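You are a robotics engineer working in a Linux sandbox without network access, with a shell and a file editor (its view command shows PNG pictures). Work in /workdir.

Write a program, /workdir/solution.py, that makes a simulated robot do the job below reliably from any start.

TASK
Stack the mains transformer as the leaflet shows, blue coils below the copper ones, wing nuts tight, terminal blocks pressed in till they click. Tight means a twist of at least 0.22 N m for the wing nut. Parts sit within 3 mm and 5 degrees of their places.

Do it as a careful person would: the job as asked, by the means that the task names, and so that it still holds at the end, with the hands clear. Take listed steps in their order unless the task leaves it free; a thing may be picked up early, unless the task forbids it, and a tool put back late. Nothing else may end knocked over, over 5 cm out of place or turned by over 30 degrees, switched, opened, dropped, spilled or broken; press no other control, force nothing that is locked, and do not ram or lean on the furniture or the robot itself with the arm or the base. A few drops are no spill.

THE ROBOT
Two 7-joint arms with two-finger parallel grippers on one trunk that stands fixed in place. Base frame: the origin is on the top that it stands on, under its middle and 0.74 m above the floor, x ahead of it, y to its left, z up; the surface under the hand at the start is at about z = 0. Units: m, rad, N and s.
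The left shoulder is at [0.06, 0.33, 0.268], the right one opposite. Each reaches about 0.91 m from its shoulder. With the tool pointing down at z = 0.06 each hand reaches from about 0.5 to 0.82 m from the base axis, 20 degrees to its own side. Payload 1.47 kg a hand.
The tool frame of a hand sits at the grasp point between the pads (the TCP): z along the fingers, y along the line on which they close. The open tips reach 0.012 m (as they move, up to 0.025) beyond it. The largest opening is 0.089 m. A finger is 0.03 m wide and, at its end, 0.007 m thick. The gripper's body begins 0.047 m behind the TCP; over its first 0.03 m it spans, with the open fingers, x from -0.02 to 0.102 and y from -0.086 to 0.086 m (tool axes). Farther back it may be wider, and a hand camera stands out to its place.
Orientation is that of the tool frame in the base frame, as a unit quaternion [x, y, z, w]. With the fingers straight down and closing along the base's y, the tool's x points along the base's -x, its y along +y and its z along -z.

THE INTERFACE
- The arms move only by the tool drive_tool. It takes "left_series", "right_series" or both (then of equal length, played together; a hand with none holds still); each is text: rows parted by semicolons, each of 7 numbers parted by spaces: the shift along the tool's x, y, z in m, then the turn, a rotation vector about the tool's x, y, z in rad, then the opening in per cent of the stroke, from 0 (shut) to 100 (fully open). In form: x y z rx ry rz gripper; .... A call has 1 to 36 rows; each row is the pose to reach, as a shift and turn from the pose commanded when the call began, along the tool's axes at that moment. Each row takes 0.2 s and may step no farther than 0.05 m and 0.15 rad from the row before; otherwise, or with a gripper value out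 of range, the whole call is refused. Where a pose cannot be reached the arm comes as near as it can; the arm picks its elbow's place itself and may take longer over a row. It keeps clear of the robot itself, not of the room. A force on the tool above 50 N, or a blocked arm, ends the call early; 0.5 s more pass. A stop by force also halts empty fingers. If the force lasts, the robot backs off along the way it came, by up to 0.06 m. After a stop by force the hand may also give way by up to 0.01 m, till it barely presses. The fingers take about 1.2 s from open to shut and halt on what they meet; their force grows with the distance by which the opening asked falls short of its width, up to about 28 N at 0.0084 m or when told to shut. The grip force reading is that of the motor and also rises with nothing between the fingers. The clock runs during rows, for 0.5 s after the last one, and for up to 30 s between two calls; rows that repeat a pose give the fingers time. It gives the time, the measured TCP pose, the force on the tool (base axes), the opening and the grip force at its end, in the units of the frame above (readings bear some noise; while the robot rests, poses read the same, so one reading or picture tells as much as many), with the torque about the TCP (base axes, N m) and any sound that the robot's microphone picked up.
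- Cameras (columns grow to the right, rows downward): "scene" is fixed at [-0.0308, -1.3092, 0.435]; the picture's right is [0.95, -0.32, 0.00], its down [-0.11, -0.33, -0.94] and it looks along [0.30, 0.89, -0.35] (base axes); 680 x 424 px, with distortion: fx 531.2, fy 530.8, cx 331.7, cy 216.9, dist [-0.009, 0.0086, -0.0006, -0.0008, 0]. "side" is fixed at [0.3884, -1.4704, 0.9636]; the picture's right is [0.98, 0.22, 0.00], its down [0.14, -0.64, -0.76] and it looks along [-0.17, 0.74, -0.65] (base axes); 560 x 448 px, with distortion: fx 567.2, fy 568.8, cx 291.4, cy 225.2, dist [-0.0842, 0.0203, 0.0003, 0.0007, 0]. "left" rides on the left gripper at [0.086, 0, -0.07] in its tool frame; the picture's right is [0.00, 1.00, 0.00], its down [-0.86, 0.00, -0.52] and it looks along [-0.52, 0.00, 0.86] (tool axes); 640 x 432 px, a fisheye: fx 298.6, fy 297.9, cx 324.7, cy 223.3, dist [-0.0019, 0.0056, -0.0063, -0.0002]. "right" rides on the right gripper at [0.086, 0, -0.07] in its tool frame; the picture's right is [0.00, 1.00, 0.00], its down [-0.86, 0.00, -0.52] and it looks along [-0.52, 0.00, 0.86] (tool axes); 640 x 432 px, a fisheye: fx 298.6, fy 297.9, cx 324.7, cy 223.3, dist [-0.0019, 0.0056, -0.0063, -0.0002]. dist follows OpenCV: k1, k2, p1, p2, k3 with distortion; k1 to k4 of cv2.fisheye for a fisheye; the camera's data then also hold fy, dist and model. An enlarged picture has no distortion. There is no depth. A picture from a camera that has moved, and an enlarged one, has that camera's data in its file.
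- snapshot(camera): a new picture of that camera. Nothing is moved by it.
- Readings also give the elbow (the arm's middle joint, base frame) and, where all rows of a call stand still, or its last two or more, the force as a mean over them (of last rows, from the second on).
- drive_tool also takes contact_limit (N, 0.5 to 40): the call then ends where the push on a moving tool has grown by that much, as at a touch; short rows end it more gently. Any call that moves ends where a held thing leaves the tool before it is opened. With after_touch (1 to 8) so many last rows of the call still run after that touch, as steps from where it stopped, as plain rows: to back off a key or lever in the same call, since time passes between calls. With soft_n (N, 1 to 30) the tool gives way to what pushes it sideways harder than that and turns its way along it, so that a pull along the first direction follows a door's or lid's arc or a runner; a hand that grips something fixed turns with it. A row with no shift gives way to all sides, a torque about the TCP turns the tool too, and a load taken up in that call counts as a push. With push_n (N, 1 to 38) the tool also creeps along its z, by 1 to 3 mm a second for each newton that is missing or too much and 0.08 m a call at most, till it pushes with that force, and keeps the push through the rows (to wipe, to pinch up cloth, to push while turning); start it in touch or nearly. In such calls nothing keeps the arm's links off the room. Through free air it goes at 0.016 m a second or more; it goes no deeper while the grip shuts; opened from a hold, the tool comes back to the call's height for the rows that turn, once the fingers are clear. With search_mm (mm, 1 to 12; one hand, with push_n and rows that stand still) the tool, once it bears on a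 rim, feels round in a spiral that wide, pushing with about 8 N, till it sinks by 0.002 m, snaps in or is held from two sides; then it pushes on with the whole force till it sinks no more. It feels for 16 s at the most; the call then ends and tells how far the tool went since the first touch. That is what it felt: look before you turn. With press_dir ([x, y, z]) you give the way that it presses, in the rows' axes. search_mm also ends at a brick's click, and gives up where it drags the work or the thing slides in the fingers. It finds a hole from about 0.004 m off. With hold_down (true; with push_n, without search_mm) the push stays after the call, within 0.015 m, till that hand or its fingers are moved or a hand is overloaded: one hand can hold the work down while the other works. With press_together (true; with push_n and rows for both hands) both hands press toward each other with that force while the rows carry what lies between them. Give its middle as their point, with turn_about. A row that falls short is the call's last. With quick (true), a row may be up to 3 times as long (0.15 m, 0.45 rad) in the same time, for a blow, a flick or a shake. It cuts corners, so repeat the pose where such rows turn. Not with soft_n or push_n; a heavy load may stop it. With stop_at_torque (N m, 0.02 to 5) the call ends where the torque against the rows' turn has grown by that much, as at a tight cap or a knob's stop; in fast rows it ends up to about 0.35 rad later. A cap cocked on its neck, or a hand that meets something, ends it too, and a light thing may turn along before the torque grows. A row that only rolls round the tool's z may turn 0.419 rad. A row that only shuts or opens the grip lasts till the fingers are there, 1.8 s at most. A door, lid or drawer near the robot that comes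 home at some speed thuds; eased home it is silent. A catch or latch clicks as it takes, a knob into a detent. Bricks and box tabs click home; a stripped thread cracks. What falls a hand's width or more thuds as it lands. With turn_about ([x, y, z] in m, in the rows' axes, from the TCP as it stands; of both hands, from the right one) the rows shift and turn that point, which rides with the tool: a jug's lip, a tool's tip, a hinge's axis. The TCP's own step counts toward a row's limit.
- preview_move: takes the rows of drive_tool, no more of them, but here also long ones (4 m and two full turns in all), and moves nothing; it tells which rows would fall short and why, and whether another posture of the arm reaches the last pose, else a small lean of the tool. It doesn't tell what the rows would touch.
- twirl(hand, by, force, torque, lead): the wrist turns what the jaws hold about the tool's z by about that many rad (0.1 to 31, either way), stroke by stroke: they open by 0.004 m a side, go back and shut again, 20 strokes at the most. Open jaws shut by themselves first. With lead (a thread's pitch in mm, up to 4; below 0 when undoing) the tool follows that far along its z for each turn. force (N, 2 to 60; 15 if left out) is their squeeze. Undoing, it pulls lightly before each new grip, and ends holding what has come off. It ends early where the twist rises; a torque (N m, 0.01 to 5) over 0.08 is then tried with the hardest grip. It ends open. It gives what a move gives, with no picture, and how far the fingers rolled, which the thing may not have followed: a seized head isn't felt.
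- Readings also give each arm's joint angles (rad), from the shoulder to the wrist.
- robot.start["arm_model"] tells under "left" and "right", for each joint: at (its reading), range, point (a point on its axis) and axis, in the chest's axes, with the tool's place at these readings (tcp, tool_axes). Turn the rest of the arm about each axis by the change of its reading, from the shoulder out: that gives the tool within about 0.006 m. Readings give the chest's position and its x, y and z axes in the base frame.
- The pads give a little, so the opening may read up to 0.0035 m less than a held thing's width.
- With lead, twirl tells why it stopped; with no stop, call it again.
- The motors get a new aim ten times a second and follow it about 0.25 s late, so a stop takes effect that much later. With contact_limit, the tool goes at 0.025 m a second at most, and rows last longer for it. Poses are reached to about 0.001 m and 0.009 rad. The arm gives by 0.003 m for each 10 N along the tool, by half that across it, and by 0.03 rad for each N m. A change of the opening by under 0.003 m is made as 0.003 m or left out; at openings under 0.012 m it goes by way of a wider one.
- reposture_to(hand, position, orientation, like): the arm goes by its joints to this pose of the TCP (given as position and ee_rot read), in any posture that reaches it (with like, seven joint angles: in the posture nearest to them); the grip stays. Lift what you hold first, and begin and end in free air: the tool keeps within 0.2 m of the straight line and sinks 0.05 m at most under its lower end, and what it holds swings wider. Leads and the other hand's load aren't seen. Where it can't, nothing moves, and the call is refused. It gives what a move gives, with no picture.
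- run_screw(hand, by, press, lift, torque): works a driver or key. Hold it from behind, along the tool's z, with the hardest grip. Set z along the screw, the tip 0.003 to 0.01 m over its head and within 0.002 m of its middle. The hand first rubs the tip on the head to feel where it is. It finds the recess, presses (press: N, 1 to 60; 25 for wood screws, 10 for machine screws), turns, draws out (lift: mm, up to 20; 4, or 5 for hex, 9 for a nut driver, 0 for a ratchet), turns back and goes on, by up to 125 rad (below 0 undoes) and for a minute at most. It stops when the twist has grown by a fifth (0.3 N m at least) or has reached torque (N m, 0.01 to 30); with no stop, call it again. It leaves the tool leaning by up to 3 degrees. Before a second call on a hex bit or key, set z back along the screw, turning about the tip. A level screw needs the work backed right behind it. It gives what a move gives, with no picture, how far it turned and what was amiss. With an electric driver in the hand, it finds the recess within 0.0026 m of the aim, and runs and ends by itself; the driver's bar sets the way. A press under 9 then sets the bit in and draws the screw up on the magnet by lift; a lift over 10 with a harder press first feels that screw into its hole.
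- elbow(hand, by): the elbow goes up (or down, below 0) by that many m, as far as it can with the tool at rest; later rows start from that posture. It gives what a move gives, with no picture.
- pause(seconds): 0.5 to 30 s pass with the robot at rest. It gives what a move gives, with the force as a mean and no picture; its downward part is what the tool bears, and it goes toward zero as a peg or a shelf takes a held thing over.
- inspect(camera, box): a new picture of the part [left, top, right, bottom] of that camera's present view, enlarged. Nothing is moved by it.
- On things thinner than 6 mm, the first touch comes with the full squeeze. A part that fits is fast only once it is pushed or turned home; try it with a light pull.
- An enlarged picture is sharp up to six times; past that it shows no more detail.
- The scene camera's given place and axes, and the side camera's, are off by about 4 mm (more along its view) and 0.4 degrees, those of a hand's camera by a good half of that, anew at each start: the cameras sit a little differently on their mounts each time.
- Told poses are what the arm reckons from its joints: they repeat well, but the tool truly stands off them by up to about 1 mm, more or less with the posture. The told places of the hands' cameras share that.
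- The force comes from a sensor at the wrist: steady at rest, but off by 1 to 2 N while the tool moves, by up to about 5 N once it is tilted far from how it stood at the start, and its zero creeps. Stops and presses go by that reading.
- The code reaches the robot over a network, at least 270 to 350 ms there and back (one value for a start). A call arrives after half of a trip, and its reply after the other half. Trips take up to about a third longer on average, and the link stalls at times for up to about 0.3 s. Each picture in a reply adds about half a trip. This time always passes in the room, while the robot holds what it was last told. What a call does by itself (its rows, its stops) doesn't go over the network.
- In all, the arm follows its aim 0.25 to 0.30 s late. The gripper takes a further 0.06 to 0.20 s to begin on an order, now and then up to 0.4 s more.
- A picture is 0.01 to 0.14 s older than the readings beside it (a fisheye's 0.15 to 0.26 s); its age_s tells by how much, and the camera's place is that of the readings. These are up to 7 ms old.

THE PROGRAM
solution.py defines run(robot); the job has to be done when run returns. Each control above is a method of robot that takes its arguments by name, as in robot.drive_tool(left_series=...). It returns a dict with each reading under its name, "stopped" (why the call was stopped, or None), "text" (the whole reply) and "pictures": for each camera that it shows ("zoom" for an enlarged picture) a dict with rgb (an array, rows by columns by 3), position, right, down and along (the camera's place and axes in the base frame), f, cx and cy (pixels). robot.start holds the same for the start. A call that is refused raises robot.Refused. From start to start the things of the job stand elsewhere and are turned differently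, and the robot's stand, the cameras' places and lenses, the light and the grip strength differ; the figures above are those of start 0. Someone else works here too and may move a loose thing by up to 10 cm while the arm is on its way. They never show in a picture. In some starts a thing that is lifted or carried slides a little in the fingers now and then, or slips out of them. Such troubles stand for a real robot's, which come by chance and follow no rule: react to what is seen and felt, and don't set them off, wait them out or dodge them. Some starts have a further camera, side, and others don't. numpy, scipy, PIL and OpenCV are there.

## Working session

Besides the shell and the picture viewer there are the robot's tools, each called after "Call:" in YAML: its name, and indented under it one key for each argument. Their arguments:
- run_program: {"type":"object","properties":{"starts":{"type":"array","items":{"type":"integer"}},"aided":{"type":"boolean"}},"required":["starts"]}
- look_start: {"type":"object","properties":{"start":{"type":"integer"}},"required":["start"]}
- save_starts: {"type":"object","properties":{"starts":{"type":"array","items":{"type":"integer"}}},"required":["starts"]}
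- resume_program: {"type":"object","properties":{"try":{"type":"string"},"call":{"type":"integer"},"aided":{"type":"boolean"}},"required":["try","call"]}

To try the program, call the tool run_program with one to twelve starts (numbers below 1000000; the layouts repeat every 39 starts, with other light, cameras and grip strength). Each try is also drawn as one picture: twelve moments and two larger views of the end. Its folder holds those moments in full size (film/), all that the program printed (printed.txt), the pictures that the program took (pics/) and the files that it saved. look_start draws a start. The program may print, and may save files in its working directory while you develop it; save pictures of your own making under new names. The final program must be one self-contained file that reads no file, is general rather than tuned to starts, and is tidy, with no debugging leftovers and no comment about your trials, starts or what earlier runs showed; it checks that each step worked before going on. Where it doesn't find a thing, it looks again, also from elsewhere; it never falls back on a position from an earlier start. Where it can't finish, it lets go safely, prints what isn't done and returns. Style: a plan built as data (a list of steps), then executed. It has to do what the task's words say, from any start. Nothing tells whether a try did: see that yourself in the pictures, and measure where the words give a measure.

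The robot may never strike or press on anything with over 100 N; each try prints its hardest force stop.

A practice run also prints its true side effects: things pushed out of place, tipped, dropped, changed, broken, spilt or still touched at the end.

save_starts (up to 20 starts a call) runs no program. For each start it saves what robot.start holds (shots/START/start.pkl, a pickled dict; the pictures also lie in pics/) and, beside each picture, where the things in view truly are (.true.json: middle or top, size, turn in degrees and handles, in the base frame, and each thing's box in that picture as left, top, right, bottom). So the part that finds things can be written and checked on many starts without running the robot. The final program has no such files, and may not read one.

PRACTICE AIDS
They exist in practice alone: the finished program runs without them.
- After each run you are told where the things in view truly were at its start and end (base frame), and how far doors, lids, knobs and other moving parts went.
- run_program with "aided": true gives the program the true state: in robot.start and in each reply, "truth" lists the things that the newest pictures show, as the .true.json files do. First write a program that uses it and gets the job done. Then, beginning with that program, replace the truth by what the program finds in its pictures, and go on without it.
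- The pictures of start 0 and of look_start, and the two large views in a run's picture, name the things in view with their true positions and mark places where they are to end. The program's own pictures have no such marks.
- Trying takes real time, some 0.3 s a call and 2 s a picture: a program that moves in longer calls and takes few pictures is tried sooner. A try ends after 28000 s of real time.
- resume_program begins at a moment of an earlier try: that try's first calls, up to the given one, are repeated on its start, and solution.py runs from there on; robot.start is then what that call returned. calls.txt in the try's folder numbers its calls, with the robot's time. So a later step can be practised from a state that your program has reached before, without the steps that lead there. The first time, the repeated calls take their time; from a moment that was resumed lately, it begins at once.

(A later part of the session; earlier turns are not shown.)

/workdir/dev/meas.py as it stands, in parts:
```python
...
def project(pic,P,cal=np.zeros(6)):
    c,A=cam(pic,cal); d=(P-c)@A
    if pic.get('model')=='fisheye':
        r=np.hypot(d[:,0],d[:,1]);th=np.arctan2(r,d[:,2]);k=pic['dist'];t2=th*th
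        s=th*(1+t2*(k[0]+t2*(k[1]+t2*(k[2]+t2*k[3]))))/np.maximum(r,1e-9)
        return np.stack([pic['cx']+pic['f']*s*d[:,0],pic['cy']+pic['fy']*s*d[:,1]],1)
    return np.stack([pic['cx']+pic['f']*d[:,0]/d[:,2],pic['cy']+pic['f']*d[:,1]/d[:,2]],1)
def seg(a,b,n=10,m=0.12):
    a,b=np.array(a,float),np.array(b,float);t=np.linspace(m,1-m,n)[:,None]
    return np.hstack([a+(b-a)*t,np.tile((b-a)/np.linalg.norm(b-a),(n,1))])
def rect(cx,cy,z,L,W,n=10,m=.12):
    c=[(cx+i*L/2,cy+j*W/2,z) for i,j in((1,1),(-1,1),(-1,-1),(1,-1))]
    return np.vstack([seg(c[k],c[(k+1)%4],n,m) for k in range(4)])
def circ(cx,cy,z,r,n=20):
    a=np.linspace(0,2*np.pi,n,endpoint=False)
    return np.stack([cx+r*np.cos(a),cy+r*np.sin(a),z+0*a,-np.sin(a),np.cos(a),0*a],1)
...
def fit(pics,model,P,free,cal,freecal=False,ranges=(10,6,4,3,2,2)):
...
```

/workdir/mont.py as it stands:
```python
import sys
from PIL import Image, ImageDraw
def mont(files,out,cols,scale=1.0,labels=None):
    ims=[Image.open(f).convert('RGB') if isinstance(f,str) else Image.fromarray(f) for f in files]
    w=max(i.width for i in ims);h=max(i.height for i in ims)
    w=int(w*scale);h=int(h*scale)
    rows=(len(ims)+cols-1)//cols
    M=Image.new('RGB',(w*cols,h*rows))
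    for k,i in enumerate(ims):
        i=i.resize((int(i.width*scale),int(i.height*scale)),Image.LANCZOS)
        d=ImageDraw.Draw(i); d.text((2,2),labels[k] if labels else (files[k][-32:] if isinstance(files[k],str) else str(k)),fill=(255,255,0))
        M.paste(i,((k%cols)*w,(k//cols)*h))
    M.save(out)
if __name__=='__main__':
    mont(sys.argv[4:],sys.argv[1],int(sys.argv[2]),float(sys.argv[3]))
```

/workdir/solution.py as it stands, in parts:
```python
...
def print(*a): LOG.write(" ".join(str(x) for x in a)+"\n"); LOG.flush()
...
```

View /workdir/pics/m1.png

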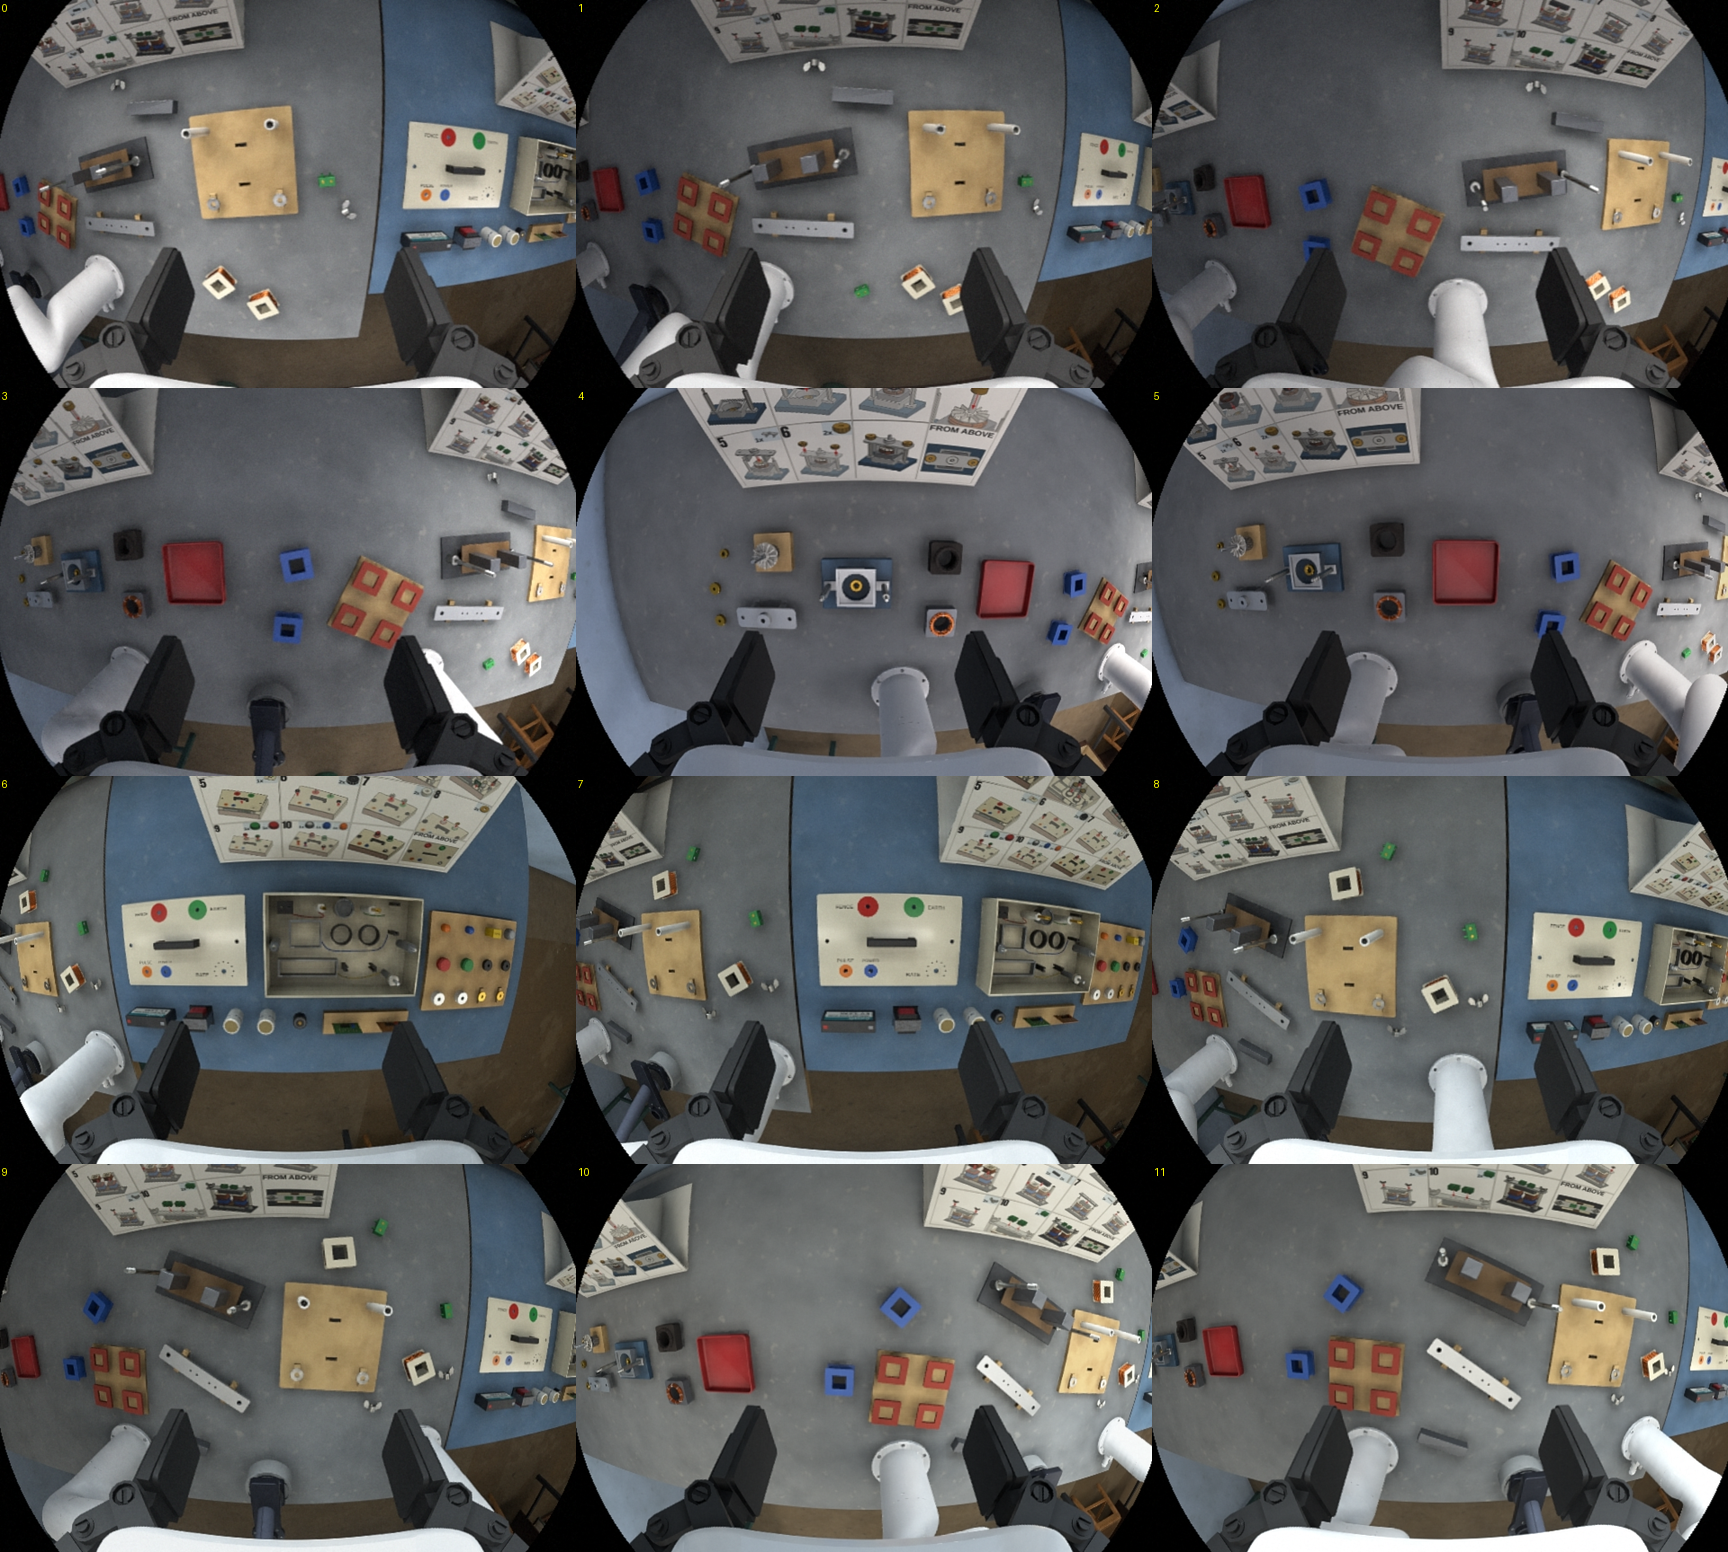

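View /workdir/pics/m2.png

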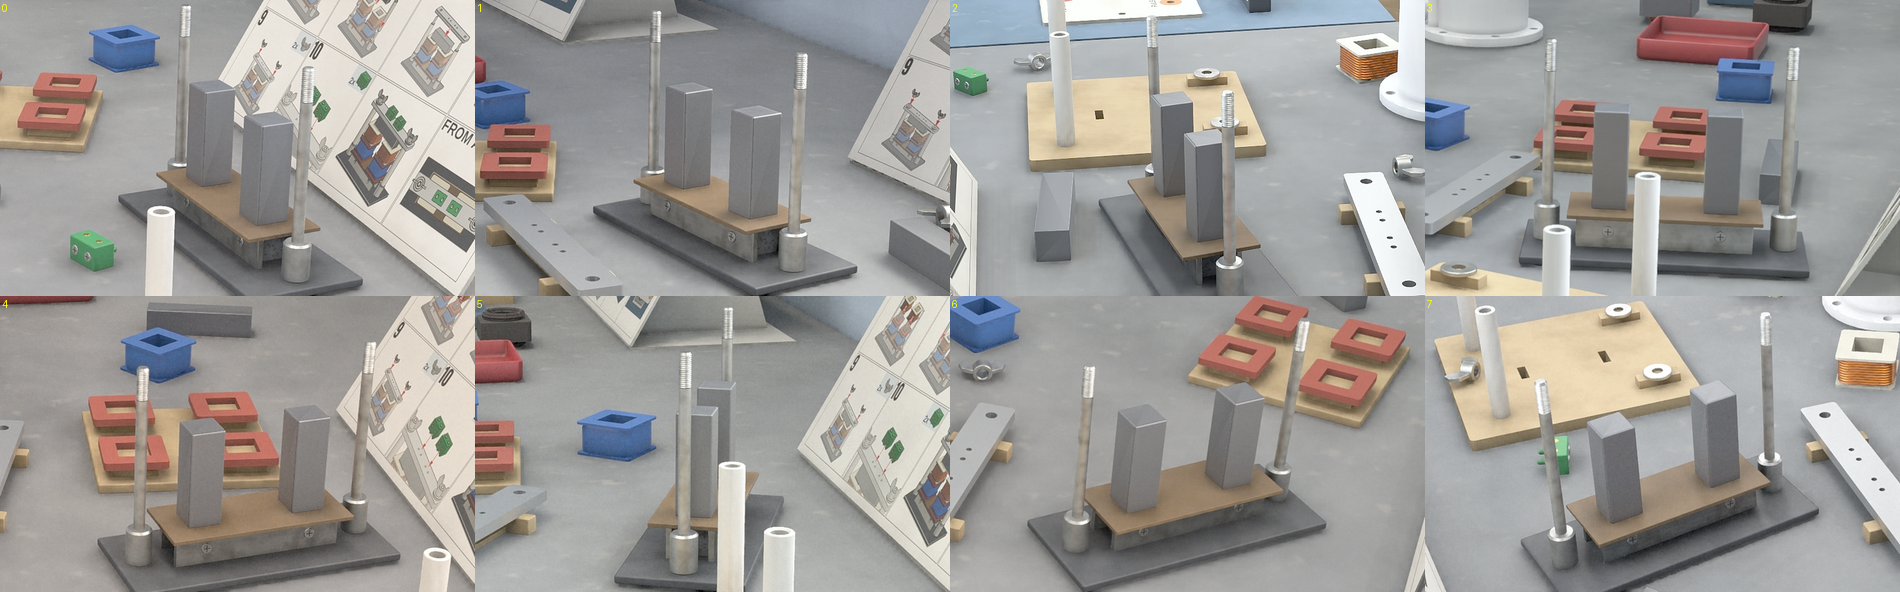

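```bash
cd /workdir; cat >> dev/meas.py <<'E'
def rectify(pic,x,y,z,yaw,half,res,cal=np.zeros(6),grid=None,gam=1):
    a,b=np.meshgrid(np.arange(-half,half,res),np.arange(half,-half,-res))
    c,s=math.cos(math.radians(yaw)),math.sin(math.radians(yaw))
    P=np.stack([x+c*a-s*b,y+s*a+c*b,z+0*a],-1).reshape(-1,3)*1e-3
    u=project(pic,P,cal).reshape(*a.shape,2).astype(np.float32)
    im=cv2.remap(pic['rgb'],u[...,0],u[...,1],cv2.INTER_CUBIC);im=(255*(im/255.)**gam).astype(np.uint8)
    if grid:
        o=im.copy();n=int(half//grid)
        for k in range(-n,n+1):
            q=int(round((k*grid+half)/res));col=(0,255,255) if k else (255,0,0)
            cv2.line(o,(q,0),(q,9999),col,1);cv2.line(o,(0,q),(9999,q),col,1)
        im=cv2.addWeighted(im,.65,o,.35,0)
    return im
E
python3 - <<'E'
import pickle,sys
sys.path+=['dev']
from meas import *
from mont import mont
cal=np.load('dev/cal1.npy')
L=pickle.load(open('runs/005_start1/right.pkl','rb'))
Z=lambda t:[p for p in L if 'model' not in p and p['tag']==t]
ims=[rectify(p,161,-481,9.75,-95,25,0.1,cal,5) for p in Z('wing nut')]
ims+=[rectify(Z('core')[2],395,-281,14,0,25,.1,cal,5),rectify(Z('stud sleeve')[1],395,-281,14,0,25,.1,cal,5)]
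ims+=[rectify(Z('core')[1],310,-425,10,-92,125,.5,cal,20),rectify(Z('steel washer')[0],245,-365,18,-92,25,.1,cal,5)]
L=pickle.load(open('runs/007_start13/right.pkl','rb'))
ims+=[rectify(Z('surveyz')[2],373,-333,10,-93,125,.5,grid=20)]
L=pickle.load(open('runs/007_start8/left.pkl','rb'))
ims+=[rectify([p for p in L if p['tag']=='survey'][1],240,113,12,-126,125,.5,grid=20)]
mont(ims,'pics/m1.png',4,.95)
E
```

```text
(no output)
```

View /workdir/pics/m1.png

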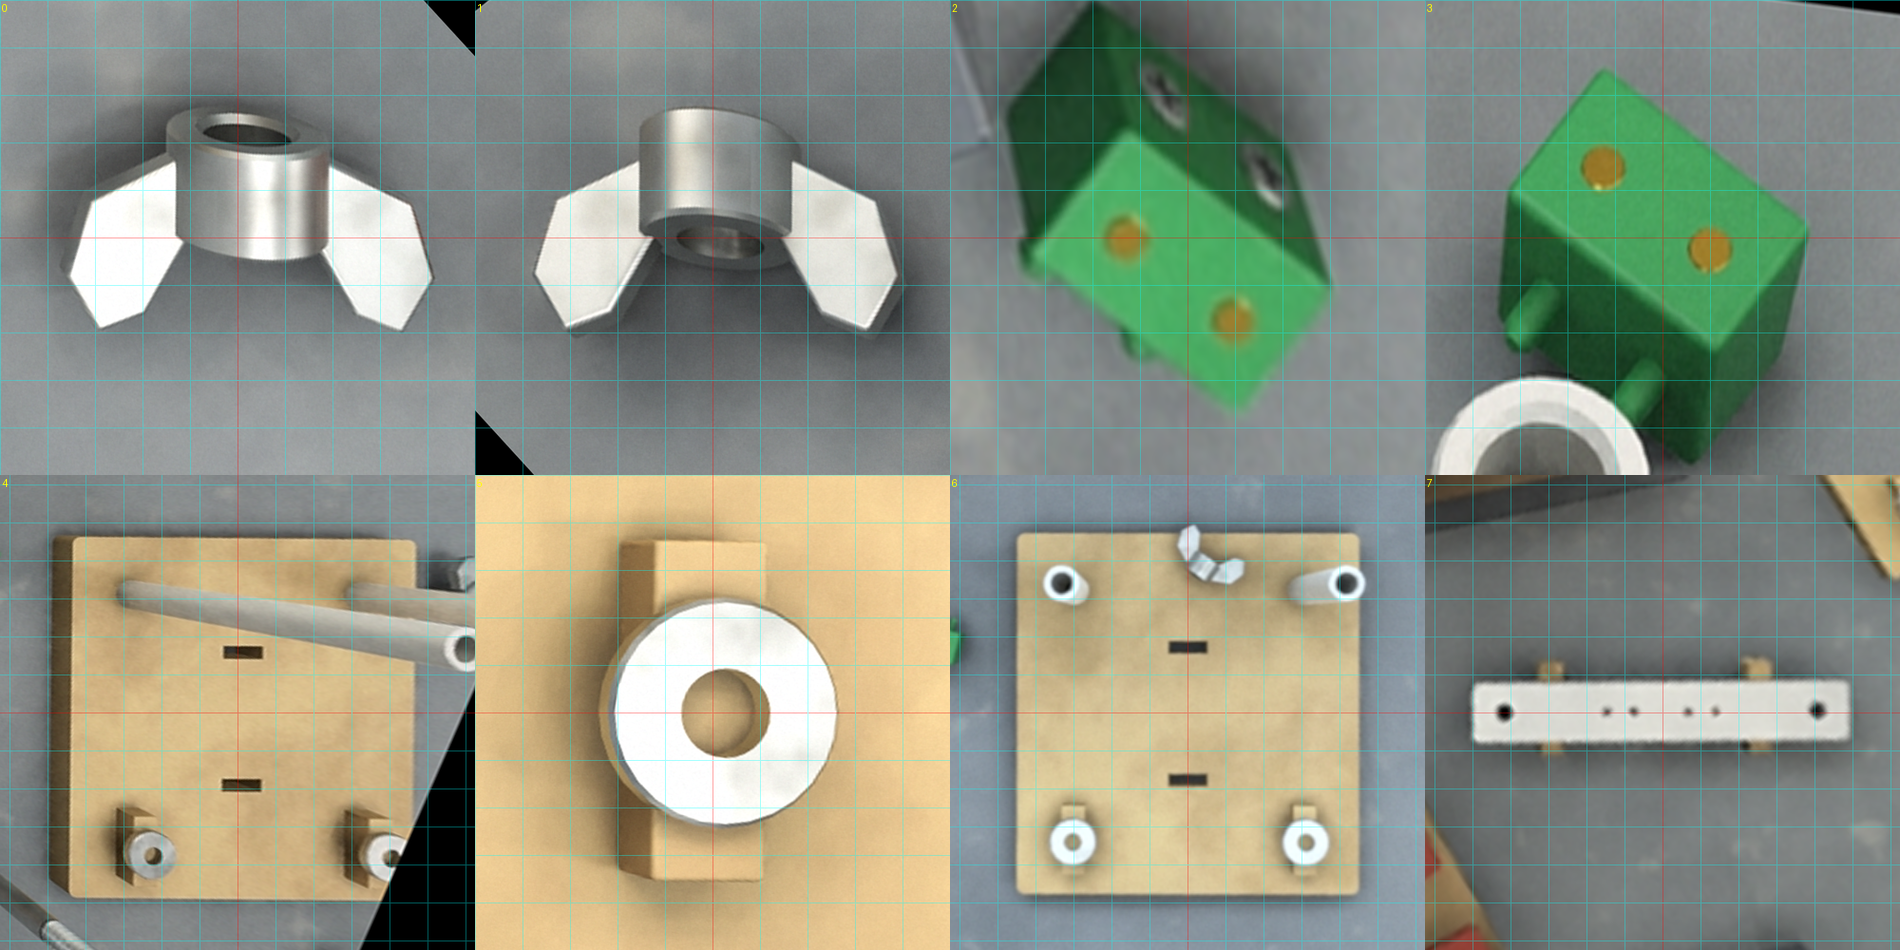

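```bash
mkdir -p /workdir/src; cd /workdir
python3 - <<'E'
import pickle,sys
sys.path+=['dev']
from meas import *
for s in range(0,20,4):
    d=pickle.load(open(f'shots/{s}/start.pkl','rb'))
    for h in('left','right'):
        p=d['pictures'][h];R=Rot.from_quat(d[h+'_ee_rot']).as_matrix()
        print(s,h,np.round(R.T@(p['position']-d[h+'_position']),4),np.round(R.T@p['along'],4),p['f'],p['cx'],p['cy'],p['rgb'].shape)
cal=np.load('dev/cal1.npy')
L=pickle.load(open('runs/005_start1/right.pkl','rb'))
Z=lambda t:[p for p in L if 'model' not in p and p['tag']==t]
@wrapm
def term(P,e):
    E=[rect(0,0,P['h'],P['L'],P['W'],10)]+[circ(s*P['a'],P['b'],P['h'],P['r'],12) for s in(1,-1)]
    if e[1]<-P['W']/2: E.append(seg([-P['L']/2,-P['W']/2,P['z0']],[P['L']/2,-P['W']/2,P['z0']]))
    if e[1]>P['W']/2: E.append(seg([-P['L']/2,P['W']/2,P['z0']],[P['L']/2,P['W']/2,P['z0']]))
    return np.vstack(E)
pics=Z('core')[:5]+Z('stud sleeve')[1:]
P=dict(x=394.5,y=-281,yaw=-38,h=18,L=26,W=16,a=7,b=0,r=2.2,z0=0)
P,_=fit(pics,term,P,['x','y','yaw','h'],cal,False,(14,10,6,4,3))
P,_=fit(pics,term,P,list(P),cal,False,(4,3,2,2))
from mont import mont
ims=[rectify(p,P['x'],P['y'],P['h']/2,P['yaw'],25,.1,cal,5,.7) for p in (pics[0],pics[3],pics[4],pics[5])]
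@wrapm
def nut(P,e):
    E=[]
    for s in(1,-1):
        pts=[(s*P['x%d'%k],10.5-P['z%d'%k],P['h']) for k in range(6)]
        E+=[seg(pts[k],pts[k+1],6,.2) for k in range(5)]
    return np.vstack(E)
N=dict(x=161.3,y=-481,yaw=-95,h=9.7)
for k,(x,z) in enumerate([(8,3.3),(16.8,7.5),(19.2,15.4),(16,21),(11.5,19.2),(7.5,11.5)]): N['x%d'%k]=x;N['z%d'%k]=z
N,_=fit(Z('wing nut'),nut,N,['x','y','yaw','h'],cal,False,(14,10,6,4,3))
N,_=fit(Z('wing nut'),nut,N,[k for k in N if k not in('x0','x5','z3')],cal,False,(4,3,2,2))
for s in (3,8,0,6):
    L2=pickle.load(open(f'runs/007_start{s}/right.pkl','rb'));c=pickle.load(open(f'runs/007_start{s}/truth.pkl','rb'))[0]['centre']
    p=min([p for p in L2 if p['tag']=='survey'],key=lambda p:abs(p['position'][1]-c[1]))
    ims.append(rectify(p,500,c[1]*1e3,0,0,300,1.2,grid=50))
mont(ims,'pics/m1.png',4,.9)
E
```

```text
0 left [ 0.086  -0.0001 -0.0705] [-0.5165 -0.0017  0.8563] 298.6 324.7 223.3 (432, 640, 3)
0 right [ 0.0856  0.     -0.0705] [-0.5168 -0.0016  0.8561] 298.6 324.7 223.3 (432, 640, 3)
4 left [ 0.0856  0.0001 -0.0704] [-0.5175  0.0013  0.8557] 298.6 324.7 223.3 (432, 640, 3)
4 right [ 0.0856  0.     -0.07  ] [-5.168e-01  7.000e-04  8.561e-01] 298.6 324.7 223.3 (432, 640, 3)
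8 left [ 0.0858  0.     -0.0707] [-5.172e-01 -8.000e-04  8.558e-01] 298.6 324.7 223.3 (432, 640, 3)
8 right [ 0.0856  0.0001 -0.0702] [-0.5178 -0.0014  0.8554] 298.6 324.7 223.3 (432, 640, 3)
12 left [ 0.0855  0.0003 -0.0706] [-0.5169 -0.0014  0.8561] 298.6 324.7 223.3 (432, 640, 3)
12 right [ 0.0858  0.     -0.0705] [-0.5171 -0.0009  0.8559] 298.6 324.7 223.3 (432, 640, 3)
16 left [ 0.0859 -0.0001 -0.0707] [-5.186e-01  5.000e-04  8.550e-01] 298.6 324.7 223.3 (432, 640, 3)
16 right [ 0.0857  0.0003 -0.0704] [-5.178e-01  5.000e-04  8.555e-01] 298.6 324.7 223.3 (432, 640, 3)
median res 0.67 {'x': 393.61, 'y': -280.98, 'yaw': -37.65, 'h': 18.35} [ 0.2  -2.2   1.4  -0.35  0.46 -0.02]
median res 0.34 {'x': 393.57, 'y': -280.7, 'yaw': -37.47, 'h': 18.16, 'L': 27.53, 'W': 16.44, 'a': 7.01, 'b': -0.5, 'r': 1.96, 'z0': 1.11} [ 0.2  -2.2   1.4  -0.35  0.46 -0.02]
median res 1.3 {'x': 161.68, 'y': -481.89, 'yaw': -95.65, 'h': 10.3} [ 0.2  -2.2   1.4  -0.35  0.46 -0.02]
median res 0.2 {'x': 161.7, 'y': -481.93, 'yaw': -95.64, 'h': 10.21, 'z0': 3.22, 'x1': 17.1, 'z1': 7.66, 'x2': 19.4, 'z2': 15.21, 'x3': 16.01, 'x4': 10.91, 'z4': 19.06, 'z5': 13.01} [ 0.2  -2.2   1.4  -0.35  0.46 -0.02]
```

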